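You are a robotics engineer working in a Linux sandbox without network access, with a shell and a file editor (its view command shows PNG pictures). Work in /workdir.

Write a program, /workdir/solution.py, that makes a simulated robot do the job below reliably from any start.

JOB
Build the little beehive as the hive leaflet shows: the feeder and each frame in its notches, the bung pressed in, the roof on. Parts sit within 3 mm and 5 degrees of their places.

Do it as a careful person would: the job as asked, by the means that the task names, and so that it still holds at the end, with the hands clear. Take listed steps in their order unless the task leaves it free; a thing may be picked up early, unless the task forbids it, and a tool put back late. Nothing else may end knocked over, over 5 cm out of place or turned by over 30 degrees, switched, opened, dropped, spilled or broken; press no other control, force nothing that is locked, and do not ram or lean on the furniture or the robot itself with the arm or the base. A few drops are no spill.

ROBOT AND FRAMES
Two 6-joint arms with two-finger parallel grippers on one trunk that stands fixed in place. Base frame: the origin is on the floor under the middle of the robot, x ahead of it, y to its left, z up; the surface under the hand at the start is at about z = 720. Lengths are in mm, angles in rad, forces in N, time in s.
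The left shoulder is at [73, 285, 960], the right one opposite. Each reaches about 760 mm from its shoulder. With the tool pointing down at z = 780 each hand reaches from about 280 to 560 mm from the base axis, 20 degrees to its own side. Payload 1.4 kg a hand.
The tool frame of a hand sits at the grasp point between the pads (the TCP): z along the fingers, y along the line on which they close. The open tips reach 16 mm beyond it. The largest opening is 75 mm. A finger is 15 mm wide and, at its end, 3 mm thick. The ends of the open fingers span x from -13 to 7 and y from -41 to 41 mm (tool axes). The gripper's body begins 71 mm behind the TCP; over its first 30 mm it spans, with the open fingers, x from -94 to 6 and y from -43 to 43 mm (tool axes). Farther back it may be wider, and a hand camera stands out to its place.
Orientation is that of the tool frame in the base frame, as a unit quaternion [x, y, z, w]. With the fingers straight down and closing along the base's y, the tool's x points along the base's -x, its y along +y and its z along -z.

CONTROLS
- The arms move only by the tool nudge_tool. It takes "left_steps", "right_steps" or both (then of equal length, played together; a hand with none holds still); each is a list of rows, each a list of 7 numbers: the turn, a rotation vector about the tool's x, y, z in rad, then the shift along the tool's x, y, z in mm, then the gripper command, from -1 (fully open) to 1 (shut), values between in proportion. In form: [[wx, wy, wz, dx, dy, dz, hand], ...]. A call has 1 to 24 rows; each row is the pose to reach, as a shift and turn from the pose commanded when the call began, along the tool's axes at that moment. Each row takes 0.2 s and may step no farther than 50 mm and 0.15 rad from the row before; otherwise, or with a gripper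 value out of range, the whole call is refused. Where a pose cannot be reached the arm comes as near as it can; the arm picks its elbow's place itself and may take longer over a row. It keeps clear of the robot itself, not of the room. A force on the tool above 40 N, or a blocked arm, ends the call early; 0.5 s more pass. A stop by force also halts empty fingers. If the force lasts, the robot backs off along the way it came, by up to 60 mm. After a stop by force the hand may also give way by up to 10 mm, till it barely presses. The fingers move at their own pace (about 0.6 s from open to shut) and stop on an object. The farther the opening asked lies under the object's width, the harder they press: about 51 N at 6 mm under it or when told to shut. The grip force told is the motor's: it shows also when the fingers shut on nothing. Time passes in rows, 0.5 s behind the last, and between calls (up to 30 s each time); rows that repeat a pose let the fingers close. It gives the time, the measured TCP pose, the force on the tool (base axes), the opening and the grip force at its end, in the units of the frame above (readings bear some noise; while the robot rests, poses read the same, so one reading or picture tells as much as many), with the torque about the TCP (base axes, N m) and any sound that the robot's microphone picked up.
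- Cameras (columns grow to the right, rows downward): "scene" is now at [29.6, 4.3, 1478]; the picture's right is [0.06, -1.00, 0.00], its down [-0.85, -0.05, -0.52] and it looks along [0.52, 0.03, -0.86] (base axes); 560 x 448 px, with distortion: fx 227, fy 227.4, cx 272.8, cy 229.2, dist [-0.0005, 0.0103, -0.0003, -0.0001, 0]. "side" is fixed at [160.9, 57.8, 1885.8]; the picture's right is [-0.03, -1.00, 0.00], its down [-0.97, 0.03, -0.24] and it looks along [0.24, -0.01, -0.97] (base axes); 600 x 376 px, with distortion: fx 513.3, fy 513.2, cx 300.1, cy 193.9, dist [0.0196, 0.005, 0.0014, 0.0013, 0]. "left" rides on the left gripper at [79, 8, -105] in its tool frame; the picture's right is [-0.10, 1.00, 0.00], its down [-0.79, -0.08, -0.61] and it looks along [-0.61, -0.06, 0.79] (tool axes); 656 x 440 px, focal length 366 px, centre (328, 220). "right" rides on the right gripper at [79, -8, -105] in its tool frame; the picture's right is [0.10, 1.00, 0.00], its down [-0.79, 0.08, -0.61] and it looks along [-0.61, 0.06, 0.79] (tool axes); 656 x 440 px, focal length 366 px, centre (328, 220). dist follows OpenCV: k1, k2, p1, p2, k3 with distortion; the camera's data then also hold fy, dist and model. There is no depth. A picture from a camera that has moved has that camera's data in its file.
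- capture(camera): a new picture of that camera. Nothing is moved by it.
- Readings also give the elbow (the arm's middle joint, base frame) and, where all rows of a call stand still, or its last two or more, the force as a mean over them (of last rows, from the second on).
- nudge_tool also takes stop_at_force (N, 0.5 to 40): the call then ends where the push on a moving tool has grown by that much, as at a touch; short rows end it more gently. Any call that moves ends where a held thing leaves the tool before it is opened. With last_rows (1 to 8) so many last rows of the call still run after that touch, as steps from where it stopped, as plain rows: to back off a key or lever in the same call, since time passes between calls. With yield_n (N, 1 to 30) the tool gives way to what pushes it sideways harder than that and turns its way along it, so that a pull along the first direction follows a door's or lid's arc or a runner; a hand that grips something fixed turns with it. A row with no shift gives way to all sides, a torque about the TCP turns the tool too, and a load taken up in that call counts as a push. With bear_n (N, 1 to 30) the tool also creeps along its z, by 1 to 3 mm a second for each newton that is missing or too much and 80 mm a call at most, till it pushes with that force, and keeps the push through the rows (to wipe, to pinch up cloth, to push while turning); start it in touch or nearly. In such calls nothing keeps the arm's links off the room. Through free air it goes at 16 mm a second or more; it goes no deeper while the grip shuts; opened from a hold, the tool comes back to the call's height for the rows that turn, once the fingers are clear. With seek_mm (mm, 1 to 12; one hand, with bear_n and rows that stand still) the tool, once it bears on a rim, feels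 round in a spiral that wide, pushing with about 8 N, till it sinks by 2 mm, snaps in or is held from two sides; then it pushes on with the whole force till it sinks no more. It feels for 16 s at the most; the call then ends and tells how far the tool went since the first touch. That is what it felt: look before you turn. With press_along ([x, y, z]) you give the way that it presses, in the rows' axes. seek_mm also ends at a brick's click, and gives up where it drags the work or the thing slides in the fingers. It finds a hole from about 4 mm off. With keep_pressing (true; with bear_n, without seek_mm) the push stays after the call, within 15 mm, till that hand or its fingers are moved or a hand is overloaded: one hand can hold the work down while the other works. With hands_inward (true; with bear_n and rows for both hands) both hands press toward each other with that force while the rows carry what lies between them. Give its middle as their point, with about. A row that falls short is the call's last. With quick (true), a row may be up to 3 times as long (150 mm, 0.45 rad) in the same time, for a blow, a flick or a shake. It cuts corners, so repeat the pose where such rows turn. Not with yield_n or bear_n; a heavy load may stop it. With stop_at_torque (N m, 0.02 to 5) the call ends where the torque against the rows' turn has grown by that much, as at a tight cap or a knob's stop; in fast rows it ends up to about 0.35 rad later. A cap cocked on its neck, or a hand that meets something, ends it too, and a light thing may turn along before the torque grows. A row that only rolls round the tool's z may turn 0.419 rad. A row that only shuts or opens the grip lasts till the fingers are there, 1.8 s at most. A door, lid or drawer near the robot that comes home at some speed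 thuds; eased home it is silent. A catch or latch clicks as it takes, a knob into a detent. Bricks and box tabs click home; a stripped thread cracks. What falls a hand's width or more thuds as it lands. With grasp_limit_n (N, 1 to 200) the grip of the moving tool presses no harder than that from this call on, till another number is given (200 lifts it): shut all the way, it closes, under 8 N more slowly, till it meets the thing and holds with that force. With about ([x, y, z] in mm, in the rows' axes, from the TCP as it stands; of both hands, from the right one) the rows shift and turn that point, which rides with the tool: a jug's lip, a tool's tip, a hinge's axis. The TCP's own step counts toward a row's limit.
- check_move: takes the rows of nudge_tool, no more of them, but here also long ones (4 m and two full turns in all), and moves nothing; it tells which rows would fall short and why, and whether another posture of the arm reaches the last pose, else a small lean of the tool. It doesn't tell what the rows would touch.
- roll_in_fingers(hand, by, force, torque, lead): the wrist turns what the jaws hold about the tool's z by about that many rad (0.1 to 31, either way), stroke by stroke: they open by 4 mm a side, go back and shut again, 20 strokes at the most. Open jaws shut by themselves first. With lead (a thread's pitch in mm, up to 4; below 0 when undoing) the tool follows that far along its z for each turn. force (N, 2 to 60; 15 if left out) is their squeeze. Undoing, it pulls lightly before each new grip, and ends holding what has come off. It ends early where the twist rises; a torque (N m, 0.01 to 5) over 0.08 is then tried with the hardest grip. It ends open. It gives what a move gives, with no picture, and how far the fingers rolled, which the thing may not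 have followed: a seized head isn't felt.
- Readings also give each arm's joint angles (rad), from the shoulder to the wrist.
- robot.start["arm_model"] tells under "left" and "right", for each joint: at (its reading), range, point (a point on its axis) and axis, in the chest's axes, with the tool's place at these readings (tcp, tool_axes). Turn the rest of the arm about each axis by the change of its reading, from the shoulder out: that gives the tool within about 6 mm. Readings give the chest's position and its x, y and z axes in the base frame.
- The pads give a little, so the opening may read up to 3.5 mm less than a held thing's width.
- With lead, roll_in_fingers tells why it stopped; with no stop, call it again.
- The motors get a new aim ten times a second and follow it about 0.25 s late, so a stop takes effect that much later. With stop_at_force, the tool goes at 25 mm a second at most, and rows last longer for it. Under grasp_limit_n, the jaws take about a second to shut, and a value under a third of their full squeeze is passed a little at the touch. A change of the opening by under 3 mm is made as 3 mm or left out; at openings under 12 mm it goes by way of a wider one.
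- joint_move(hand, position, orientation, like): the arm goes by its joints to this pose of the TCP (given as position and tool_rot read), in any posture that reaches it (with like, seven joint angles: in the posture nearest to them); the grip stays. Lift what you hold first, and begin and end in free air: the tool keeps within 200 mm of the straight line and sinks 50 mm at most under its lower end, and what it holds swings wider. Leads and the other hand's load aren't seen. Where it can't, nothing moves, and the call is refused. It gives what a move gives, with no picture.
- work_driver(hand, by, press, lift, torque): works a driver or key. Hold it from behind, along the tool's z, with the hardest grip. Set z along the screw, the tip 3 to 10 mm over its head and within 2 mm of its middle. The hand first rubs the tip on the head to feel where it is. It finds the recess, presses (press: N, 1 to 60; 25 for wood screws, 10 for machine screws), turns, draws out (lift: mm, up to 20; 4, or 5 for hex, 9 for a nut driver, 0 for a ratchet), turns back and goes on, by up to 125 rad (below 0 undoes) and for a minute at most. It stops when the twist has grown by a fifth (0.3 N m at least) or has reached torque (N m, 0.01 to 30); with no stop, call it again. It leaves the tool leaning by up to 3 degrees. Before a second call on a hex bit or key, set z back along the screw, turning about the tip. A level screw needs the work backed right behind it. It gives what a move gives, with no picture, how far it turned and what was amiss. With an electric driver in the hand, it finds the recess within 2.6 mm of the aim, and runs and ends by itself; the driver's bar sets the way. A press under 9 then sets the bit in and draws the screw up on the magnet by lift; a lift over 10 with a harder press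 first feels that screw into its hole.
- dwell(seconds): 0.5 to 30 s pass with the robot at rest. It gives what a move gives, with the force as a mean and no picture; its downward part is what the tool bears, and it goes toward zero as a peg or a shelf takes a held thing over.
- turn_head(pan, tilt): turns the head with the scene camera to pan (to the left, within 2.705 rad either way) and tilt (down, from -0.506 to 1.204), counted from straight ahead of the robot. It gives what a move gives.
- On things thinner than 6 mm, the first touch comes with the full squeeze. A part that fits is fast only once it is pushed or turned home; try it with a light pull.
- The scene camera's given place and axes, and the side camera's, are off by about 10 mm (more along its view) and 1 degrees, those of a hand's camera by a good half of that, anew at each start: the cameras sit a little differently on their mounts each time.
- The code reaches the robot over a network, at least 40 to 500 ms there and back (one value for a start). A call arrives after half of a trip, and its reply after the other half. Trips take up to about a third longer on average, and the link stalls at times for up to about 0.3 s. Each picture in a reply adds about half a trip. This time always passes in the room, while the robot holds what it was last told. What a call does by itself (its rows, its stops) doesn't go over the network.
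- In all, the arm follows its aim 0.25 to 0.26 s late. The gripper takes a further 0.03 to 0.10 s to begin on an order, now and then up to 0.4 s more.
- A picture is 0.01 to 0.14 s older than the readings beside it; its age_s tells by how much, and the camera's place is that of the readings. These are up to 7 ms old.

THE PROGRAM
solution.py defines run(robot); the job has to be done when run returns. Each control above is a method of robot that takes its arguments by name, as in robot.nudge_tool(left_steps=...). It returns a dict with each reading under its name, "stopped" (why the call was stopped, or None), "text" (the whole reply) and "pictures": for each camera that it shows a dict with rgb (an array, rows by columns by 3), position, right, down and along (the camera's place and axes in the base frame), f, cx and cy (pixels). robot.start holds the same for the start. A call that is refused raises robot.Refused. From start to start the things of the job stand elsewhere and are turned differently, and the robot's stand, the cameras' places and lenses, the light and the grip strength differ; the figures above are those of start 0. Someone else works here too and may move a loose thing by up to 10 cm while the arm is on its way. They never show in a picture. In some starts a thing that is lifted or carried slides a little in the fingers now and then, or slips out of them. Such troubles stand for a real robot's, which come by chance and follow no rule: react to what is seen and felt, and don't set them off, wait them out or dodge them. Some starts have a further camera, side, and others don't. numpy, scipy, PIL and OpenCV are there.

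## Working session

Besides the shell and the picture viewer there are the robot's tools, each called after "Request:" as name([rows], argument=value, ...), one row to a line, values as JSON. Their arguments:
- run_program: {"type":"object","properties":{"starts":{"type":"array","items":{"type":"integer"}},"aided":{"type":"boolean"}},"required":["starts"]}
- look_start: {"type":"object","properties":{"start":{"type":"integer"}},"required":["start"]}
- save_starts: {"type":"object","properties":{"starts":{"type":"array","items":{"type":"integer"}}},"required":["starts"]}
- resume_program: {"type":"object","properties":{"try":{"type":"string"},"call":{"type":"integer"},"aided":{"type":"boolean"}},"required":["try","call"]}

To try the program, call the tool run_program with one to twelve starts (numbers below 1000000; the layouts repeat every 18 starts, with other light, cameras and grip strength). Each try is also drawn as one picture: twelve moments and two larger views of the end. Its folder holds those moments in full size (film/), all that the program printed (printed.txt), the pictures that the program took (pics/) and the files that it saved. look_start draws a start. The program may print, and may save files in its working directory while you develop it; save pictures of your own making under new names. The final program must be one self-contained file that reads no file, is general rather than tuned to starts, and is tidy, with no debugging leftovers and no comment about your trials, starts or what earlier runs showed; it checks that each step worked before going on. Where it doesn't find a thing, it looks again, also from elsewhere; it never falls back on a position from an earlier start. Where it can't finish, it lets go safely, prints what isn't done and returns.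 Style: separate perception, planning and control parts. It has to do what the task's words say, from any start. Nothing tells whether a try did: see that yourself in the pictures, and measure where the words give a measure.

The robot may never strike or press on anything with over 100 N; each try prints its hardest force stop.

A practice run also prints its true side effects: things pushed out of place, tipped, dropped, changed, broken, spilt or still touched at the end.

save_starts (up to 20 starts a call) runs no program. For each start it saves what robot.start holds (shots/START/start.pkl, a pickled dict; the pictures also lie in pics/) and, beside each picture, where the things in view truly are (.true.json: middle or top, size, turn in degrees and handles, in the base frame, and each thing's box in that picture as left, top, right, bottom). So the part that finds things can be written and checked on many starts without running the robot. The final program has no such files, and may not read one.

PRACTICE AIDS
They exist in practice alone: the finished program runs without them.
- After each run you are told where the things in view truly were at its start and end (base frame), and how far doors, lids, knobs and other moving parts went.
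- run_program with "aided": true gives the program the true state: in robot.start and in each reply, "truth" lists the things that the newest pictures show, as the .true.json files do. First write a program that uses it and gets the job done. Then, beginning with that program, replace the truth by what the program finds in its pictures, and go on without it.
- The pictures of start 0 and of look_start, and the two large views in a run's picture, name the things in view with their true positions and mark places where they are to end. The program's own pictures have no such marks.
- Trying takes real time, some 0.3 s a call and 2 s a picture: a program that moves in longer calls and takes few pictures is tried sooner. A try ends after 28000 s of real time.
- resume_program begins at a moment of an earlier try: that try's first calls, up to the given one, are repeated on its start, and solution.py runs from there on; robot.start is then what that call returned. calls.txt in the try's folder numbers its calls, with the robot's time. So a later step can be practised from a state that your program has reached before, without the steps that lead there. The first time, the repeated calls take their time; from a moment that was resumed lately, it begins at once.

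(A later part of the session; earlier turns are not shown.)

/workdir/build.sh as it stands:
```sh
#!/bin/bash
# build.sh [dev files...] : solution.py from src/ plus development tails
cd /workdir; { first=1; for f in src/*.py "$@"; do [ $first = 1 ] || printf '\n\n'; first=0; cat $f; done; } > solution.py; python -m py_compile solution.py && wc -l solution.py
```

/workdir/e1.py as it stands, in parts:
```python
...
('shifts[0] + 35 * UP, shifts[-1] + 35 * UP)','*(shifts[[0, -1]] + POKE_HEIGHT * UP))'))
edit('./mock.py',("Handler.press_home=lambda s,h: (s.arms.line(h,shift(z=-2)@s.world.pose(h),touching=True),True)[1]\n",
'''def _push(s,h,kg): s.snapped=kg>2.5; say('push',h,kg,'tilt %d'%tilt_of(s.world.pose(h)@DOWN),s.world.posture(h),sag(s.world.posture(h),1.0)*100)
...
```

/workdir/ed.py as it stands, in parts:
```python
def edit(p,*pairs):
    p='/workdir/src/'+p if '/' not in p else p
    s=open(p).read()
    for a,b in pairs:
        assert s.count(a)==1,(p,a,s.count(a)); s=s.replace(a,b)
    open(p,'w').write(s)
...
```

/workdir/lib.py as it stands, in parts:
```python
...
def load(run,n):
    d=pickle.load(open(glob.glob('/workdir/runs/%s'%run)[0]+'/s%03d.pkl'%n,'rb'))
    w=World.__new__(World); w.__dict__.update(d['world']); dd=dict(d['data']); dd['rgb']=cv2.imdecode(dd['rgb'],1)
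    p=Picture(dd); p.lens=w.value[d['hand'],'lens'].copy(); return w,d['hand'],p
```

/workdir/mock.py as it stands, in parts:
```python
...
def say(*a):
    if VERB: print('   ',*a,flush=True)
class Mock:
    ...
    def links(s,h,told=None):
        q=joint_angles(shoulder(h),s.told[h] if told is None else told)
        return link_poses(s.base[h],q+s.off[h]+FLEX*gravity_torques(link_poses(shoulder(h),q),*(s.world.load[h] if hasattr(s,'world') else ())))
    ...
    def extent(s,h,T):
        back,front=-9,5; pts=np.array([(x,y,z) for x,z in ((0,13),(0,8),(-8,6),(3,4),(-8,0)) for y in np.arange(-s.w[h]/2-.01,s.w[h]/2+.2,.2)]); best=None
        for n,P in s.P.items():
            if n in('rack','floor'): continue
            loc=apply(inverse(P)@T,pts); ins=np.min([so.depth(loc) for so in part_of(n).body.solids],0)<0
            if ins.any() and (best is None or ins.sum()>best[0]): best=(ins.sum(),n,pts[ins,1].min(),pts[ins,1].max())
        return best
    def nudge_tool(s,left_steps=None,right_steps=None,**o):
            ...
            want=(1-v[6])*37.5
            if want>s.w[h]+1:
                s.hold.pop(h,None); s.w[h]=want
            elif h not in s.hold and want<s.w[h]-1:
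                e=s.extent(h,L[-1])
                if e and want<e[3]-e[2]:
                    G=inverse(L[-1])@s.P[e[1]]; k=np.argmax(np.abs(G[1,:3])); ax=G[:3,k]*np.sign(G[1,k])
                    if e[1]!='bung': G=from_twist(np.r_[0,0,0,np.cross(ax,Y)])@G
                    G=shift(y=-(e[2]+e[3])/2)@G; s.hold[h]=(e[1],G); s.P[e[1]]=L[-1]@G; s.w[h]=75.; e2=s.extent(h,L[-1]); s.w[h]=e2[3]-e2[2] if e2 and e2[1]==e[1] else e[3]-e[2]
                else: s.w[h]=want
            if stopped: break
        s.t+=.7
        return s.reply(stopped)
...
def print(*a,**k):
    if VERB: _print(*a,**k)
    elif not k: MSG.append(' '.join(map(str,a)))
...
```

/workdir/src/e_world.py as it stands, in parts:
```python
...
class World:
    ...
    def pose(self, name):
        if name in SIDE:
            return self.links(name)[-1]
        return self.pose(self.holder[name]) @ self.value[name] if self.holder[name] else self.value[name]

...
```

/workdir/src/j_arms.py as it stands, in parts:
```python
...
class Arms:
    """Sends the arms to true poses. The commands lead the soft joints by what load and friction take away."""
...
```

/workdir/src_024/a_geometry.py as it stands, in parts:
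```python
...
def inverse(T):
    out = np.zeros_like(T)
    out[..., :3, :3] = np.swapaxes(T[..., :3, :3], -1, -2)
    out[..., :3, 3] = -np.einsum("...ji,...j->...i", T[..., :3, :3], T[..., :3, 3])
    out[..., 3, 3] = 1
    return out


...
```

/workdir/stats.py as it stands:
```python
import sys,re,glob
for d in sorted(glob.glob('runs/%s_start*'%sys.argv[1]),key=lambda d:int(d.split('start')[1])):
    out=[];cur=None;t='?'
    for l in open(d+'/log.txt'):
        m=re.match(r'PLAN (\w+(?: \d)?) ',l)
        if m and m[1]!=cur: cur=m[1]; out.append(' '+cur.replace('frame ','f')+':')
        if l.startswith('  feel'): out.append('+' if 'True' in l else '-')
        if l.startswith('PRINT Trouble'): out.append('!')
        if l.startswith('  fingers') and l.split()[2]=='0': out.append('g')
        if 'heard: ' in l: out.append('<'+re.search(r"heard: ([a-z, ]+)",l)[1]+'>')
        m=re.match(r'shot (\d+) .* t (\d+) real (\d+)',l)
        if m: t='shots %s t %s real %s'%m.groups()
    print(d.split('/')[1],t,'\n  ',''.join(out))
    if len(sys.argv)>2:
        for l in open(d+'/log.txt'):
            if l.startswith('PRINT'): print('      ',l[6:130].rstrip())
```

```bash
cd /workdir; export OMP_NUM_THREADS=1 OPENBLAS_NUM_THREADS=1; time V=1 python mock.py 15 feeder 2>&1 | tail -60
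```

```text
    HIT right feeder -37.28952382578914 call 252 ['build', 'fit', 'keep_at', '<lambda>', 'advance', 'find', 'settle', 'next_view', 'view_of', 'place_camera', 'go', '_follow']
    HIT right feeder -37.483932111049086 call 252 ['build', 'fit', 'keep_at', '<lambda>', 'advance', 'find', 'settle', 'next_view', 'view_of', 'place_camera', 'go', '_follow']
    HIT right feeder -35.803206593371435 call 252 ['build', 'fit', 'keep_at', '<lambda>', 'advance', 'find', 'settle', 'next_view', 'view_of', 'place_camera', 'go', '_follow']
    HIT right feeder -33.08907348744299 call 252 ['build', 'fit', 'keep_at', '<lambda>', 'advance', 'find', 'settle', 'next_view', 'view_of', 'place_camera', 'go', '_follow']
    HIT right feeder -29.42089506563147 call 252 ['build', 'fit', 'keep_at', '<lambda>', 'advance', 'find', 'settle', 'next_view', 'view_of', 'place_camera', 'go', '_follow']
    HIT right feeder -26.274975344177037 call 252 ['build', 'fit', 'keep_at', '<lambda>', 'advance', 'find', 'settle', 'next_view', 'view_of', 'place_camera', 'go', '_follow']
    HIT right feeder -22.577763867211317 call 252 ['build', 'fit', 'keep_at', '<lambda>', 'advance', 'find', 'settle', 'next_view', 'view_of', 'place_camera', 'go', '_follow']
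    HIT right feeder -19.150943438119768 call 252 ['build', 'fit', 'keep_at', '<lambda>', 'advance', 'find', 'settle', 'next_view', 'view_of', 'place_camera', 'go', '_follow']
    HIT right feeder -15.89068902438514 call 252 ['build', 'fit', 'keep_at', '<lambda>', 'advance', 'find', 'settle', 'next_view', 'view_of', 'place_camera', 'go', '_follow']
    HIT right feeder -12.120659721258377 call 252 ['build', 'fit', 'keep_at', '<lambda>', 'advance', 'find', 'settle', 'next_view', 'view_of', 'place_camera', 'go', '_follow']
    HIT right feeder -8.519292006834618 call 252 ['build', 'fit', 'keep_at', '<lambda>', 'advance', 'find', 'settle', 'next_view', 'view_of', 'place_camera', 'go', '_follow']
    HIT right feeder -5.765885189566724 call 252 ['build', 'fit', 'keep_at', '<lambda>', 'advance', 'find', 'settle', 'next_view', 'view_of', 'place_camera', 'go', '_follow']
    HIT right feeder -2.261957784042572 call 252 ['build', 'fit', 'keep_at', '<lambda>', 'advance', 'find', 'settle', 'next_view', 'view_of', 'place_camera', 'go', '_follow']
    HIT right feeder -11.762973424492813 call 261 ['build', 'fit', 'keep_at', '<lambda>', 'advance', 'find', 'next_view', 'view_of', 'place_camera', 'go', '_follow']
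    HIT right feeder -7.497566590918041 call 261 ['build', 'fit', 'keep_at', '<lambda>', 'advance', 'find', 'next_view', 'view_of', 'place_camera', 'go', '_follow']
    HIT right feeder -21.459943421057048 call 261 ['build', 'fit', 'keep_at', '<lambda>', 'advance', 'find', 'next_view', 'view_of', 'place_camera', 'go', '_follow']
    HIT right feeder -37.54115725137312 call 261 ['build', 'fit', 'keep_at', '<lambda>', 'advance', 'find', 'next_view', 'view_of', 'place_camera', 'go', '_follow']
    HIT right feeder -10.380091952153158 call 263 ['build', 'fit', 'keep_at', '<lambda>', 'advance', 'find', 'next_view', 'view_of', 'place_camera', 'go', '_follow']
    HIT right feeder -9.268965524230545 call 263 ['build', 'fit', 'keep_at', '<lambda>', 'advance', 'find', 'next_view', 'view_of', 'place_camera', 'go', '_follow']
    HIT right feeder -9.694236660713477 call 263 ['build', 'fit', 'keep_at', '<lambda>', 'advance', 'find', 'next_view', 'view_of', 'place_camera', 'go', '_follow']
    HIT right feeder -25.76416946590604 call 265 ['build', 'fit', 'keep_at', '<lambda>', 'advance', 'find', 'settle', 'next_view', 'view_of', 'place_camera', 'go', '_follow']
    HIT right feeder -35.030480282662545 call 265 ['build', 'fit', 'keep_at', '<lambda>', 'advance', 'find', 'settle', 'next_view', 'view_of', 'place_camera', 'go', '_follow']
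    HIT right feeder -48.04666003863483 call 265 ['build', 'fit', 'keep_at', '<lambda>', 'advance', 'find', 'settle', 'next_view', 'view_of', 'place_camera', 'go', '_follow']
    HIT right feeder -41.96713060257757 call 265 ['build', 'fit', 'keep_at', '<lambda>', 'advance', 'find', 'settle', 'next_view', 'view_of', 'place_camera', 'go', '_follow']
    HIT right feeder -11.892577238988324 call 265 ['build', 'fit', 'keep_at', '<lambda>', 'advance', 'find', 'settle', 'next_view', 'view_of', 'place_camera', 'go', '_follow']
    HIT right feeder -19.14018075564977 call 267 ['build', 'fit', 'keep_at', '<lambda>', 'advance', 'find', 'settle', 'next_view', 'view_of', 'place_camera', 'go', '_follow']
    HIT right feeder -36.43381491946398 call 267 ['build', 'fit', 'keep_at', '<lambda>', 'advance', 'find', 'settle', 'next_view', 'view_of', 'place_camera', 'go', '_follow']
    HIT right feeder -44.2274305237929 call 267 ['build', 'fit', 'keep_at', '<lambda>', 'advance', 'find', 'settle', 'next_view', 'view_of', 'place_camera', 'go', '_follow']
    HIT right feeder -41.567253566793035 call 267 ['build', 'fit', 'keep_at', '<lambda>', 'advance', 'find', 'settle', 'next_view', 'view_of', 'place_camera', 'go', '_follow']
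    HIT right feeder -39.800796616235345 call 267 ['build', 'fit', 'keep_at', '<lambda>', 'advance', 'find', 'settle', 'next_view', 'view_of', 'place_camera', 'go', '_follow']
    HIT right feeder -29.91657706261752 call 267 ['build', 'fit', 'keep_at', '<lambda>', 'advance', 'find', 'settle', 'next_view', 'view_of', 'place_camera', 'go', '_follow']
    HIT right feeder -7.219927757035968 call 267 ['build', 'fit', 'keep_at', '<lambda>', 'advance', 'find', 'settle', 'next_view', 'view_of', 'place_camera', 'go', '_follow']
    HIT right feeder -1.584907786454366 call 269 ['build', 'fit', 'keep_at', '<lambda>', 'advance', 'find', 'settle', 'next_view', 'view_of', 'place_camera', 'go', '_follow']
    HIT right feeder -2.389900867377989 call 269 ['build', 'fit', 'keep_at', '<lambda>', 'advance', 'find', 'settle', 'next_view', 'view_of', 'place_camera', 'go', '_follow']
    HIT right feeder -3.626946566632725 call 269 ['build', 'fit', 'keep_at', '<lambda>', 'advance', 'find', 'settle', 'next_view', 'view_of', 'place_camera', 'go', '_follow']
    HIT right feeder -4.884558422362566 call 269 ['build', 'fit', 'keep_at', '<lambda>', 'advance', 'find', 'settle', 'next_view', 'view_of', 'place_camera', 'go', '_follow']
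    HIT right feeder -7.023941531342295 call 269 ['build', 'fit', 'keep_at', '<lambda>', 'advance', 'find', 'settle', 'next_view', 'view_of', 'place_camera', 'go', '_follow']
    HIT right feeder -8.947562970721656 call 269 ['build', 'fit', 'keep_at', '<lambda>', 'advance', 'find', 'settle', 'next_view', 'view_of', 'place_camera', 'go', '_follow']
    HIT right feeder -10.828499841341308 call 269 ['build', 'fit', 'keep_at', '<lambda>', 'advance', 'find', 'settle', 'next_view', 'view_of', 'place_camera', 'go', '_follow']
    HIT right feeder -12.41362592940315 call 269 ['build', 'fit', 'keep_at', '<lambda>', 'advance', 'find', 'settle', 'next_view', 'view_of', 'place_camera', 'go', '_follow']
    HIT right feeder -13.955788722332592 call 269 ['build', 'fit', 'keep_at', '<lambda>', 'advance', 'find', 'settle', 'next_view', 'view_of', 'place_camera', 'go', '_follow']
    HIT right feeder -15.196773434231698 call 269 ['build', 'fit', 'keep_at', '<lambda>', 'advance', 'find', 'settle', 'next_view', 'view_of', 'place_camera', 'go', '_follow']
    HIT right feeder -16.499361571305244 call 269 ['build', 'fit', 'keep_at', '<lambda>', 'advance', 'find', 'settle', 'next_view', 'view_of', 'place_camera', 'go', '_follow']
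    HIT right feeder -17.27670416353014 call 269 ['build', 'fit', 'keep_at', '<lambda>', 'advance', 'find', 'settle', 'next_view', 'view_of', 'place_camera', 'go', '_follow']
    HIT right feeder -18.50861568535457 call 269 ['build', 'fit', 'keep_at', '<lambda>', 'advance', 'find', 'settle', 'next_view', 'view_of', 'place_camera', 'go', '_follow']
    HIT right feeder -19.473972294294967 call 269 ['build', 'fit', 'keep_at', '<lambda>', 'advance', 'find', 'settle', 'next_view', 'view_of', 'place_camera', 'go', '_follow']
    HIT right feeder -21.002685459664157 call 269 ['build', 'fit', 'keep_at', '<lambda>', 'advance', 'find', 'settle', 'next_view', 'view_of', 'place_camera', 'go', '_follow']
    HIT right feeder -24.078137831277143 call 269 ['build', 'fit', 'keep_at', '<lambda>', 'advance', 'find', 'settle', 'next_view', 'view_of', 'place_camera', 'go', '_follow']
    HIT right feeder -26.23151970280801 call 269 ['build', 'fit', 'keep_at', '<lambda>', 'advance', 'find', 'settle', 'next_view', 'view_of', 'place_camera', 'go', '_follow']
    HIT right feeder -28.64956751578856 call 269 ['build', 'fit', 'keep_at', '<lambda>', 'advance', 'find', 'settle', 'next_view', 'view_of', 'place_camera', 'go', '_follow']
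    HIT right feeder -30.65218848806507 call 269 ['build', 'fit', 'keep_at', '<lambda>', 'advance', 'find', 'settle', 'next_view', 'view_of', 'place_camera', 'go', '_follow']
    HIT right feeder -31.877296397317792 call 269 ['build', 'fit', 'keep_at', '<lambda>', 'advance', 'find', 'settle', 'next_view', 'view_of', 'place_camera', 'go', '_follow']
    HIT right feeder -10.256191543551147 call 271 ['build', 'fit', 'keep_at', '<lambda>', 'advance', 'find', 'settle', 'next_view', 'view_of', 'place_camera', 'go', '_follow']
    HIT right feeder -9.209326960302793 call 279 ['build', 'fit', 'keep_at', '<lambda>', 'advance', 'find', 'park', 'go', '_follow']
    HIT right feeder -4.261070357181074 call 279 ['build', 'fit', 'keep_at', '<lambda>', 'advance', 'find', 'park', 'go', '_follow']
Trouble: the feeder is not to be seen.
Not fitted: feeder.
== 15 sim 466 cpu 81 calls 298 bad {'feeder': 790} hits {'r>feeder': -53.2} 
    {'feeder': 'r~(w10 t60) l(w18 t19)'} 
    []
real	1m22.747s
user	1m20.380s
sys	0m1.271s
```

```bash
cd /workdir; export OMP_NUM_THREADS=1 OPENBLAS_NUM_THREADS=1; time V=1 timeout 40 python mock.py 15 feeder 2>&1 | cut -c1-200 | head -12; python - <<'E'
import pickle,numpy as np
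np.set_printoptions(precision=1,suppress=True)
T=pickle.load(open('v/truth18.pkl','rb'))
print(T[15]['feeder'])
E
ls shots/15 shots/15/* | head -30
```

```text
    PLAN feeder r~(w10 t60) l(w18 t19) 6.5s
Trouble: the right fingers did not close on the feeder as they should.
    PLAN feeder r~(w10 t61) l(w18 t19) 3.0s
    PLAN feeder r~(w10 t60) l(w18 t19) 2.2s
    PLAN feeder r~(w10 t90) l(w18 t39) l(w18 t0) 3.5s
    PLAN feeder r~(w10 t60) l(w18 t29) 2.1s
    PLAN feeder r~(w10 t90) l(w18 t0) 3.4s
    PLAN feeder r(w18 t10) l(w18 t0) 2.1s
    PLAN feeder r~(w10 t60) l(w18 t19) 0.8s
    PLAN feeder None 0.7s
Trouble: the feeder is out of reach.
    HIT right feeder -11.591485323359597 call 66 ['build', 'fit', 'keep_at', '<lambda>', 'advance', 'find', 'next_view', 'view_of', 'place_camera', 'go', '_follow']
[[  -0.8    0.    -0.6  352.4]
 [  -0.6   -0.     0.8 -547.7]
 [   0.     1.     0.   732. ]
 [   0.     0.     0.     1. ]]
shots/15/start.pkl

shots/15:
pics
start.pkl

shots/15/pics:
000_left.json
000_left.png
000_left.true.json
000_right.json
000_right.png
000_right.true.json
000_scene.json
000_scene.png
000_scene.true.json
000_side.json
000_side.png
000_side.true.json
real	0m31.472s
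user	0m29.439s
sys	0m0.950s
```

```bash
cd /workdir; export OMP_NUM_THREADS=1 OPENBLAS_NUM_THREADS=1; cat > v/pre.py <<'E'
_f=Arms.fingers
def f(s,h,w):
    m=s.robot
    if w==0: 
        T=inverse(m.P['feeder'])@m.links(h)[-1]; say('tool in feeder',T[:3,3],T[:3,1],T[:3,2],'believed',(inverse(s.world.pose('feeder'))@s.world.pose(h))[:3,3],m.extent(h,m.links(h)[-1]))
    _f(s,h,w); say('fingers',h,w,s.world.width[h])
Arms.fingers=f
E
PRE=v/pre.py V=1 timeout 30 python mock.py 15 feeder 2>&1 | cut -c1-250 | head -22
```

```text
    PLAN feeder r~(w10 t60) l(w18 t19) 5.5s
    tool in feeder [-14.7   8.7   5. ] [-0. -0.  1.] [-0. -1. -0.] believed [-14.6   8.9   5.4] (np.int64(260), 'feeder', np.float64(-4.960000000000019), np.float64(5.239999999999945))
    fingers right 0 42.4000000000006
    fingers right 20.3 42.4000000000006
Trouble: the right fingers did not close on the feeder as they should.
    PLAN feeder r~(w10 t61) l(w18 t19) 2.6s
    fingers right 20.3 42.4000000000006
    PLAN feeder r~(w10 t60) l(w18 t19) 2.2s
    fingers right 20.3 42.4000000000006
    PLAN feeder r~(w10 t90) l(w18 t39) l(w18 t0) 3.8s
    fingers right 20.3 42.4000000000006
    PLAN feeder r~(w10 t60) l(w18 t29) 2.3s
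    fingers right 20.3 42.4000000000006
    PLAN feeder r~(w10 t90) l(w18 t0) 3.9s
    fingers right 20.3 42.4000000000006
    PLAN feeder r(w18 t10) l(w18 t0) 2.1s
    fingers right 27.0 42.4000000000006
    PLAN feeder r~(w10 t60) l(w18 t19) 0.7s
    fingers right 20.3 42.4000000000006
    PLAN feeder None 0.6s
Trouble: the feeder is out of reach.
    HIT right feeder -11.591485323359597 call 66 ['build', 'fit', 'keep_at', '<lambda>', 'advance', 'find', 'next_view', 'view_of', 'place_camera', 'go', '_follow']
```

```bash
cd /workdir; export OMP_NUM_THREADS=1 OPENBLAS_NUM_THREADS=1; python - <<'E'
from ed import edit
edit('mock.py',("s.w[h]=75.; e2=s.extent(h,L[-1])","s.w[h]=min(75.,e[3]-e[2]+8); e2=s.extent(h,L[-1])"))
E
cat ed.py | head -20; ./build.sh dev_rec.py; cp -r src src_026
```

```text
def edit(p,*pairs):
    p='/workdir/src/'+p if '/' not in p else p
    s=open(p).read()
    for a,b in pairs:
        assert s.count(a)==1,(p,a,s.count(a)); s=s.replace(a,b)
    open(p,'w').write(s)
def between(p,start,end,new):
    p='/workdir/src/'+p if '/' not in p else p
    s=open(p).read(); a=s.index(start); b=s.index(end,a) if end else len(s); open(p,'w').write(s[:a]+new+s[b:])
2739 solution.py
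Traceback (most recent call last):
  File "<stdin>", line 2, in <module>
  File "/workdir/ed.py", line 3, in edit
    s=open(p).read()
      ~~~~^^^
FileNotFoundError: [Errno 2] No such file or directory: '/workdir/src/mock.py'
```

```bash
cd /workdir; export OMP_NUM_THREADS=1 OPENBLAS_NUM_THREADS=1; python - <<'E'
from ed import edit
edit('./mock.py',("s.w[h]=75.; e2=s.extent(h,L[-1])","s.w[h]=min(75.,e[3]-e[2]+8); e2=s.extent(h,L[-1])"))
E
timeout 200 python mock.py 15 feeder
```

```text
== 15 sim 90 cpu 13 calls 63 bad {} hits {} 
    {'feeder': 'r~(w10 t60) l(w18 t19)'} 
    ['The hive is built.']
```

Request:
run_program(starts=[37,40,48,49,51,53])

```text
start 37: the program ran to its end; ended at 820 s after 471 calls; force stops 0; side effects: none; picture: runs/026_start37/film.png
truly, at the start (base frame, mm): hive box middle [450.0, 330.0, 782.0], turned -87.0 degrees; entrance slide middle [463.0, -539.0, 725.0], turned 79.0 degrees; comb frame middle [458.0, -190.0, 776.0], turned -90.0 degrees; comb frame middle [458.0, -224.0, 776.0], turned -90.0 degrees; comb frame middle [458.0, -258.0, 776.0], turned -90.0 degrees; comb frame middle [458.0, -292.0, 776.0], turned -90.0 degrees; comb frame middle [458.0, -326.0, 776.0], turned -90.0 degrees; syrup feeder middle [480.0, -453.0, 770.0], turned 117.0 degrees; crown board middle [620.0, -290.0, 743.0], turned -90.0 degrees; hive roof middle [718.0, 397.0, 762.0], turned 51.0 degrees; cork bung middle [356.0, -493.0, 731.0], turned -112.0 degrees; bottled ratatouille jar middle [122.0, -721.0, 1003.0], turned -166.0 degrees; bottled plums jar middle [363.0, -720.0, 1003.0], turned -176.0 degrees; bottled plums jar middle [486.0, -720.0, 1003.0], turned 168.0 degrees; bottled pears jar middle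 [243.0, -725.0, 683.0], turned -155.0 degrees; bottled gherkins jar middle [129.0, -729.0, 683.0], turned -166.0 degrees
truly, at the end (base frame, mm): hive box middle [559.0, -1.0, 802.0], turned -90.0 degrees; entrance slide middle [484.0, 0.0, 788.0], turned -90.0 degrees; comb frame middle [565.0, 85.0, 812.0], turned 90.0 degrees; comb frame middle [563.0, 49.0, 812.0], turned -90.0 degrees; comb frame middle [564.0, 15.0, 812.0], turned -90.0 degrees; comb frame middle [563.0, -18.0, 812.0], turned -90.0 degrees; comb frame middle [564.0, -52.0, 812.0], turned -90.0 degrees; syrup feeder middle [565.0, -85.0, 812.0], turned 90.0 degrees; crown board middle [565.0, -2.0, 868.0], turned -91.0 degrees; hive roof middle [564.0, -2.0, 878.0], turned -91.0 degrees; cork bung middle [564.0, -84.0, 868.0], turned 0.0 degrees; bottled ratatouille jar middle [122.0, -721.0, 1003.0], turned -166.0 degrees; bottled plums jar middle [363.0, -720.0, 1003.0], turned -176.0 degrees; bottled plums jar middle [486.0, -720.0, 1003.0], turned 168.0 degrees
The hive is built.

start 40: the program ran to its end; ended at 828 s after 392 calls; force stops 0; side effects: hive roof is still touched; picture: runs/026_start40/film.png
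truly, at the start (base frame, mm): hive box middle [431.0, 377.0, 782.0], turned -94.0 degrees; entrance slide middle [344.0, -69.0, 725.0], turned -132.0 degrees; comb frame middle [440.0, -131.0, 776.0], turned -89.0 degrees; comb frame middle [441.0, -165.0, 776.0], turned -89.0 degrees; comb frame middle [441.0, -199.0, 776.0], turned -89.0 degrees; comb frame middle [442.0, -233.0, 776.0], turned -89.0 degrees; comb frame middle [442.0, -267.0, 776.0], turned -89.0 degrees; syrup feeder middle [442.0, -301.0, 776.0], turned -89.0 degrees; crown board middle [604.0, -230.0, 743.0], turned -89.0 degrees; hive roof middle [673.0, 427.0, 761.0], turned 90.0 degrees; cork bung middle [597.0, -409.0, 741.0], turned 64.0 degrees; frame board middle [524.0, -260.0, 767.0], turned -89.0 degrees; hive floor middle [545.0, 50.0, 739.0], turned -90.0 degrees; bottled plums jar middle [363.0, -670.0, 1003.0], turned -176.0 degrees
truly, at the end (base frame, mm): hive box middle [561.0, 51.0, 802.0], turned -90.0 degrees; entrance slide middle [486.0, 52.0, 788.0], turned -90.0 degrees; comb frame middle [566.0, 136.0, 812.0], turned -90.0 degrees; comb frame middle [566.0, 102.0, 812.0], turned -91.0 degrees; comb frame middle [565.0, 68.0, 812.0], turned -90.0 degrees; comb frame middle [565.0, 33.0, 812.0], turned -90.0 degrees; comb frame middle [566.0, -1.0, 812.0], turned -90.0 degrees; syrup feeder middle [565.0, -34.0, 812.0], turned -90.0 degrees; crown board middle [565.0, 50.0, 868.0], turned -90.0 degrees; hive roof middle [673.0, 439.0, 787.0], turned 61.0 degrees; cork bung middle [564.0, -32.0, 868.0], turned 138.0 degrees; hive box board middle [527.0, 370.0, 725.0], turned -94.0 degrees; bottled plums jar middle [363.0, -670.0, 1003.0], turned -176.0 degrees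; hive floor middle [545.0, 50.0, 739.0], turned -90.0 degrees; bottled ratatouille jar middle [122.0, -671.0, 1003.0], turned -166.0 degrees; bottled plums jar middle [486.0, -670.0, 1003.0], turned 168.0 degrees
Trouble: the roof cannot be brought to its place as it is held.
Trouble: there is no room to lay the roof down.
Trouble: the roof cannot be brought to its place as it is held.
Trouble: there is no room to lay the roof down.
Trouble: the roof cannot be brought to its place as it is held.
Trouble: there is no room to lay the roof down.
Trouble: there is no room to lay the roof down.
Trouble: there is no room to lay the roof down.
Trouble: there is no room to lay the roof down.
Trouble: there is no room to lay the roof down.
Trouble: there is no room to lay the roof down.
Trouble: there is no room to lay the roof down.
The hands could not be taken clear.
Not fitted: roof.

start 48: the program ran to its end; ended at 2034 s after 1434 calls; force stops 0; side effects: none; picture: runs/026_start48/film.png
truly, at the start (base frame, mm): hive box middle [260.0, 382.0, 782.0], turned 88.0 degrees; entrance slide middle [470.0, -136.0, 735.0], turned -73.0 degrees; comb frame middle [308.0, -140.0, 776.0], turned -90.0 degrees; comb frame middle [308.0, -174.0, 776.0], turned -90.0 degrees; comb frame middle [308.0, -208.0, 776.0], turned -90.0 degrees; comb frame middle [308.0, -242.0, 776.0], turned -90.0 degrees; comb frame middle [308.0, -276.0, 776.0], turned -90.0 degrees; syrup feeder middle [308.0, -310.0, 776.0], turned -90.0 degrees; crown board middle [498.0, -340.0, 743.0], turned -63.0 degrees; hive roof middle [524.0, 394.0, 763.0], turned 170.0 degrees; cork bung middle [210.0, -401.0, 731.0], turned 104.0 degrees; frame board middle [390.0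, -270.0, 767.0], turned -90.0 degrees; hive floor middle [395.0, 50.0, 739.0], turned -90.0 degrees; bottled plums jar middle [336.0, -670.0, 1003.0], turned 168.0 degrees; bottled plums jar middle [213.0, -670.0, 1003.0], turned -176.0 degrees; hive leaflet middle [682.0, 38.0, 853.0], turned -87.0 degrees
truly, at the end (base frame, mm): hive box middle [392.0, 58.0, 802.0], turned -91.0 degrees; entrance slide middle [317.0, 59.0, 788.0], turned -91.0 degrees; comb frame middle [399.0, 142.0, 812.0], turned -90.0 degrees; comb frame middle [397.0, 109.0, 812.0], turned 89.0 degrees; comb frame middle [397.0, 74.0, 812.0], turned -91.0 degrees; comb frame middle [396.0, 41.0, 812.0], turned -91.0 degrees; comb frame middle [396.0, 7.0, 812.0], turned -91.0 degrees; syrup feeder middle [395.0, -27.0, 812.0], turned -91.0 degrees; crown board middle [399.0, 58.0, 868.0], turned -91.0 degrees; hive roof middle [398.0, 59.0, 878.0], turned 89.0 degrees; cork bung middle [397.0, -24.0, 868.0], turned 105.0 degrees; bottled plums jar middle [213.0, -670.0, 1003.0], turned -176.0 degrees; bottled plums jar middle [336.0, -670.0, 1003.0], turned 168.0 degrees
Trouble: the right arm was stopped in row 7 (right hand): the held thing left the tool; the commanded pose is now the measured one.
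Trouble: the feeder did not go into its place.
Trouble: the feeder did not go into its place.
Trouble: the right arm was stopped in row 2 (right hand): the arm was blocked; the commanded pose is now the measured one.
Trouble: the right arm was stopped in row 2 (right hand): the arm was blocked; the commanded pose is now the measured one.
Trouble: the frame 1 did not go into its place.
Trouble: the frame 4 did not go into its place.
Trouble: the right arm was stopped in row 4 (right hand): the arm was blocked; the commanded pose is now the measured one.
Trouble: the frame 4 did not go into its place.
Trouble: the frame 4 did not go into its place.
Trouble: the frame 4 did not go into its place.
Trouble: the right fingers met something on their way to the bung.
The hive is built.

start 49: the program ran to its end; ended at 479 s after 328 calls; force stops 0; side effects: none; picture: runs/026_start49/film.png
truly, at the start (base frame, mm): hive box middle [263.0, 393.0, 782.0], turned -95.0 degrees; entrance slide middle [380.0, -504.0, 725.0], turned 167.0 degrees; comb frame middle [311.0, -133.0, 776.0], turned -89.0 degrees; comb frame middle [312.0, -167.0, 776.0], turned -89.0 degrees; comb frame middle [313.0, -201.0, 776.0], turned -89.0 degrees; comb frame middle [313.0, -235.0, 776.0], turned -89.0 degrees; comb frame middle [314.0, -269.0, 776.0], turned -89.0 degrees; syrup feeder middle [201.0, -277.0, 760.0], turned -165.0 degrees; crown board middle [527.0, -281.0, 743.0], turned 177.0 degrees; hive roof middle [505.0, 443.0, 761.0], turned -91.0 degrees; cork bung middle [438.0, -397.0, 741.0], turned 119.0 degrees; frame board middle [396.0, -261.0, 767.0], turned -89.0 degrees; hive floor middle [395.0, 50.0, 739.0], turned -90.0 degrees;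 bottled plums jar middle [336.0, -670.0, 1003.0], turned 168.0 degrees; hive box board middle [384.0, 374.0, 725.0], turned -90.0 degrees; bottled plums jar middle [213.0, -670.0, 1003.0], turned -176.0 degrees
truly, at the end (base frame, mm): hive box middle [283.0, 435.0, 782.0], turned -90.0 degrees; entrance slide middle [380.0, -504.0, 725.0], turned 167.0 degrees; comb frame middle [311.0, -133.0, 776.0], turned -89.0 degrees; comb frame middle [312.0, -167.0, 776.0], turned -89.0 degrees; comb frame middle [313.0, -201.0, 776.0], turned -89.0 degrees; comb frame middle [313.0, -235.0, 776.0], turned -89.0 degrees; comb frame middle [314.0, -269.0, 776.0], turned -89.0 degrees; syrup feeder middle [201.0, -277.0, 760.0], turned -165.0 degrees; crown board middle [527.0, -281.0, 743.0], turned 177.0 degrees; hive roof middle [508.0, 445.0, 761.0], turned -91.0 degrees; cork bung middle [438.0, -397.0, 741.0], turned 119.0 degrees; bottled plums jar middle [336.0, -670.0, 1003.0], turned 168.0 degrees
Trouble: the left arm was stopped in row 7 (left hand): the held thing left the tool; the commanded pose is now the measured one.
Trouble: the box did not go into its place.
Trouble: the box did not go into its place.
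Trouble: the box did not go into its place.
Trouble: the box did not go into its place.
Trouble: the box did not go into its place.
Not fitted: box, slide, feeder, frame 1, frame 2, frame 3, frame 4, frame 5, crown, bung, roof.

start 51: the program ran to its end; ended at 193 s after 72 calls; force stops 1, the hardest at 52 N; side effects: hive right board tipped; hive gate on the floor; hive right board is still touched; picture: runs/026_start51/film.png
truly, at the start (base frame, mm): hive box middle [326.0, 328.0, 782.0], turned -89.0 degrees; entrance slide middle [279.0, -357.0, 728.0], turned -74.0 degrees; comb frame middle [344.0, -210.0, 776.0], turned -81.0 degrees; comb frame middle [349.0, -244.0, 776.0], turned -81.0 degrees; comb frame middle [355.0, -277.0, 776.0], turned -81.0 degrees; comb frame middle [360.0, -311.0, 776.0], turned -81.0 degrees; comb frame middle [366.0, -344.0, 776.0], turned -81.0 degrees; syrup feeder middle [370.0, -572.0, 732.0], turned 126.0 degrees; crown board middle [547.0, -315.0, 743.0], turned 92.0 degrees; hive roof middle [533.0, 395.0, 762.0], turned -95.0 degrees; cork bung middle [382.0, -414.0, 741.0], turned -105.0 degrees; frame board middle [446.0, -325.0, 767.0], turned -81.0 degrees; hive floor middle [445.0, 0.0, 739.0], turned -90.0 degrees; bottled plums jar middle [386.0, -720.0, 1003.0], turned 168.0 degrees; bottled plums jar middle [263.0, -720.0, 1003.0], turned -176.0 degrees; hive box board middle [423.0, 330.0, 725.0], turned -89.0 degrees
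truly, at the end (base frame, mm): hive box middle [459.0, 3.0, 802.0], turned -90.0 degrees; entrance slide middle [-1016.0, -258.0, 5.0], turned -57.0 degrees; comb frame middle [238.0, -245.0, 1055.0], turned 0.0 degrees; comb frame middle [249.0, -245.0, 1088.0], turned 0.0 degrees; comb frame middle [261.0, -245.0, 1120.0], turned 0.0 degrees; comb frame middle [272.0, -244.0, 1152.0], turned -1.0 degrees; comb frame middle [285.0, -243.0, 1184.0], turned -1.0 degrees; syrup feeder middle [370.0, -573.0, 732.0], turned 145.0 degrees; crown board middle [677.0, -310.0, 733.0], turned 149.0 degrees; hive roof middle [533.0, 395.0, 762.0], turned -95.0 degrees; cork bung middle [407.0, -312.0, 735.0], turned -120.0 degrees; frame board middle [327.0, -165.0, 1200.0], turned 3.0 degrees
Trouble: the right arm was stopped in row 4 (right hand): the force on the tool passed its limit at 52 N (the readings are from after the stop); the commanded pose is now the measured one.
Trouble: the right arm fell short on its route.
Trouble: the right arm fell short on its route.
Trouble: the right arm fell short on its route.
Trouble: the right arm fell short on its route.
Trouble: the right arm fell short on its route.
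Not fitted: slide, feeder, frame 1, frame 2, frame 3, frame 4, frame 5, crown, bung, roof.

start 53: the program ran to its end; ended at 1310 s after 742 calls; force stops 0; side effects: none; picture: runs/026_start53/film.png
truly, at the start (base frame, mm): hive box middle [525.0, 353.0, 782.0], turned -92.0 degrees; entrance slide middle [427.0, -527.0, 725.0], turned 130.0 degrees; comb frame middle [527.0, -188.0, 776.0], turned -91.0 degrees; comb frame middle [527.0, -222.0, 776.0], turned -91.0 degrees; comb frame middle [526.0, -256.0, 776.0], turned -91.0 degrees; comb frame middle [526.0, -290.0, 776.0], turned -91.0 degrees; comb frame middle [526.0, -324.0, 776.0], turned -91.0 degrees; syrup feeder middle [389.0, -170.0, 760.0], turned -178.0 degrees; crown board middle [684.0, -315.0, 743.0], turned -91.0 degrees; hive roof middle [687.0, 326.0, 763.0], turned -91.0 degrees; cork bung middle [400.0, -279.0, 731.0], turned 177.0 degrees; bottled plums jar middle [413.0, -720.0, 1003.0], turned -176.0 degrees; bottled pears jar middle [293.0, -725.0, 683.0], turned -155.0 degrees; bottled plums jar middle [536.0, -720.0, 1003.0], turned 168.0 degrees; bottled gherkins jar middle [179.0, -729.0, 683.0], turned -166.0 degrees; bottled pears jar middle [414.0, -725.0, 683.0], turned 162.0 degrees
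truly, at the end (base frame, mm): hive box middle [611.0, 1.0, 802.0], turned -90.0 degrees; entrance slide middle [536.0, 1.0, 788.0], turned -90.0 degrees; comb frame middle [616.0, 87.0, 812.0], turned -90.0 degrees; comb frame middle [616.0, 52.0, 812.0], turned -90.0 degrees; comb frame middle [616.0, 18.0, 812.0], turned -90.0 degrees; comb frame middle [616.0, -16.0, 812.0], turned -90.0 degrees; comb frame middle [616.0, -49.0, 812.0], turned -90.0 degrees; syrup feeder middle [615.0, -85.0, 812.0], turned 90.0 degrees; crown board middle [617.0, 1.0, 868.0], turned -60.0 degrees; hive roof middle [585.0, 323.0, 763.0], turned -91.0 degrees; cork bung middle [658.0, -70.0, 868.0], turned -159.0 degrees
Not fitted: roof.
```

```bash
cd /workdir; python stats.py 026; grep -v "^shot\|   see" runs/026_start51/log.txt | tail -50 | cut -c1-220
```

```text
026_start37 shots 137 t 809 real 3990 
    box:g+ slide:gg+ feeder:g+ f1:gg-+ f2:g+ f3:g+ f4:g---+ f5:g+ crown:g+ bung:g+g<snap> roof:g+
026_start40 shots 121 t 737 real 3394 
    box:g+ slide:gg+ feeder:g+ f1:g+ f2:g+ f3:g+ f4:g+ f5:g+ crown:g+ bung:g+g<snap> roof:g!g!g!g!g!g!!g!g!g!g!g!
026_start48 shots 390 t 2024 real 10249 
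    box:g+ slide:gggggggggggggggggg+ feeder:g!gg--------!g--------!g!g!gg-------+ f1:g--------!g---++ f2:gg---+ f3:g+ f4:g--------!g-!gg--------!g--------!g--------!g-+ f5:g-+ crown:g+ bung:!g++++g<snap> crown:g+ roof:g+
026_start49 shots 115 t 467 real 2404 
    box:g!gg++------!g--+-----!g--------!g--------!g--------!
026_start51 shots 22 t 156 real 673 
    box:g+ slide:g!<thud, thud, thud, thud>!!!!!
026_start53 shots 196 t 1299 real 5915 
    box:g+ slide:gg+ feeder:g+ f1:gg+ f2:gg+ f3:g+g+ f4:g+ f5:g+ crown:g bung:g+g<snap> roof:gggggggggggggggggggggggg
  search roof 0.84:238(527,393,758|174/3) 0.68:142(533,416,756|175/3) 0.48:18(370,368,756|0/4)
  go right [ 240.8 -377.6  813.3] call 25
  search slide 0.90:186(282,-352,730|15/81) 0.88:163(282,-353,730|-163/98) 0.88:162(282,-353,730|-163/98)
  misfit box [358.1 -21.9] sd [3.5 3.3 3.4 1.1 1.  0.9] [-133.8  332.5    7.3]
PLAN box ['l w13 t11 a0 @[-60.   0.  69.]']
  go left [267.5 339.9 858.3] call 28
  line_up [ 0.9 -0.5] call 30
  line_up [1.  0.8] call 33
  fingers left 0 13.7 53.1 [1.5, 1.8, 0.1]
PLAN box ['l w13 t12 a0 @[-60.   1.  68.]']
  go left [405.8  -0.7 854.7] call 39
  go right [ 309.1 -142.1  883.4] call 42
  line_up [2.4 0.5] call 45
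  line_up [ 0.6 -1.3] call 49
  feel True [0.7 4. ] [-0.8, 1.4, -1.3] call 50
  bear -0.15 [406.   -3.3 826.4] [4.2, -2.6, -0.9] call 51
  misfit box [0.9 0. ] sd [0.4 0.6 0.4 0.2 0.2 0.2] [-0.9  0.4 29.8]
  bear 0.0 [406.2  -3.  825.2] [-6.1, 5.6, -1.8] call 54
  fingers left 42 41.7 0.1 [0.5, 0.2, 0.2]
  misfit box [ 1.2 -0.3] sd [1.6 1.6 1.3 1.  1.  1. ] [-1.3  0.4 29.1]
  misfit box [0.6 0. ] sd [0.3 0.4 0.3 0.1 0.1 0.1] [-0.5  0.3 29.5]
  misfit box [0.6 0. ] sd [0.3 0.4 0.3 0.1 0.1 0.1] [-0.5  0.3 29.5]
  misfit box [0.6 0. ] sd [0.3 0.4 0.3 0.1 0.1 0.1] [-0.5  0.3 29.5]
  misfit slide [362.7 -14.1] sd [3.2 3.  3.  0.9 1.3 1.4] [-148.8 -336.1  -18.8]
PLAN slide None
  go right [ 296.2 -357.8  805. ] call 61
  fingers right 0 24.9 52.9 [1.1, -3.1, 10.7]
  NOTE 64 stopped in row 4 (right hand): the force on the tool passed its limit at 52 N (the readings are from after the stop); the commande ['stops so far: 1, the hardest at 52 N'] [0.3, -0.3, -0.4] [0.7, -0.3, 7.0]
PRINT Trouble: the right arm was stopped in row 4 (right hand): the force on the tool passed its limit at 52 N (the readings are from after the stop); the commanded pose is now the measured one.
  NOTE 65  ['stops so far: 1, the hardest at 52 N'] [1.0, -0.5, -1.7] [-0.7, -0.8, 5.9]
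  go left [ 188.4  499.6 1237.4] call 65
  NOTE 66  ['heard: thud, thud, thud, thud', 'stops so far: 1, the hardest at 52 N'] [-0.4, 0.5, 0.1] [1.8, -1.9, -0.7]
PRINT Trouble: the right arm fell short on its route.
  misfit slide [365.7 -14.3] sd [2.6 2.8 2.  0.5 1.4 1.1] [-151.5 -338.4  -18.8]
PLAN slide None
  NOTE 67  ['stops so far: 1, the hardest at 52 N'] [0.4, -1.2, -1.1] [3.9, -1.4, -5.3]
PRINT Trouble: the right arm fell short on its route.
  NOTE 68  ['stops so far: 1, the hardest at 52 N'] [0.6, -0.8, -0.7] [0.7, 2.2, -4.1]
PRINT Trouble: the right arm fell short on its route.
  NOTE 69  ['stops so far: 1, the hardest at 52 N'] [-0.5, 0.5, -0.8] [1.9, 1.6, -1.2]
  go right [ 298.8 -304.9 1248.3] call 69
  misfit slide [365.7 -14.3] sd [2.6 2.8 2.  0.5 1.4 1.1] [-151.5 -338.4  -18.8]
PLAN slide None
  NOTE 70  ['stops so far: 1, the hardest at 52 N'] [0.7, -0.6, 0.0] [0.5, -0.6, -3.8]
PRINT Trouble: the right arm fell short on its route.
  NOTE 71  ['stops so far: 1, the hardest at 52 N'] [0.4, -0.7, -0.2] [-0.2, -0.5, -5.6]
PRINT Trouble: the right arm fell short on its route.
  NOTE 72  ['stops so far: 1, the hardest at 52 N'] [0.0, 0.2, -0.3] [-1.9, 0.0, -13.0]
  go right [ 297.7 -304.4 1248.9] call 72
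PRINT Not fitted: slide, feeder, frame 1, frame 2, frame 3, frame 4, frame 5, crown, bung, roof.
```

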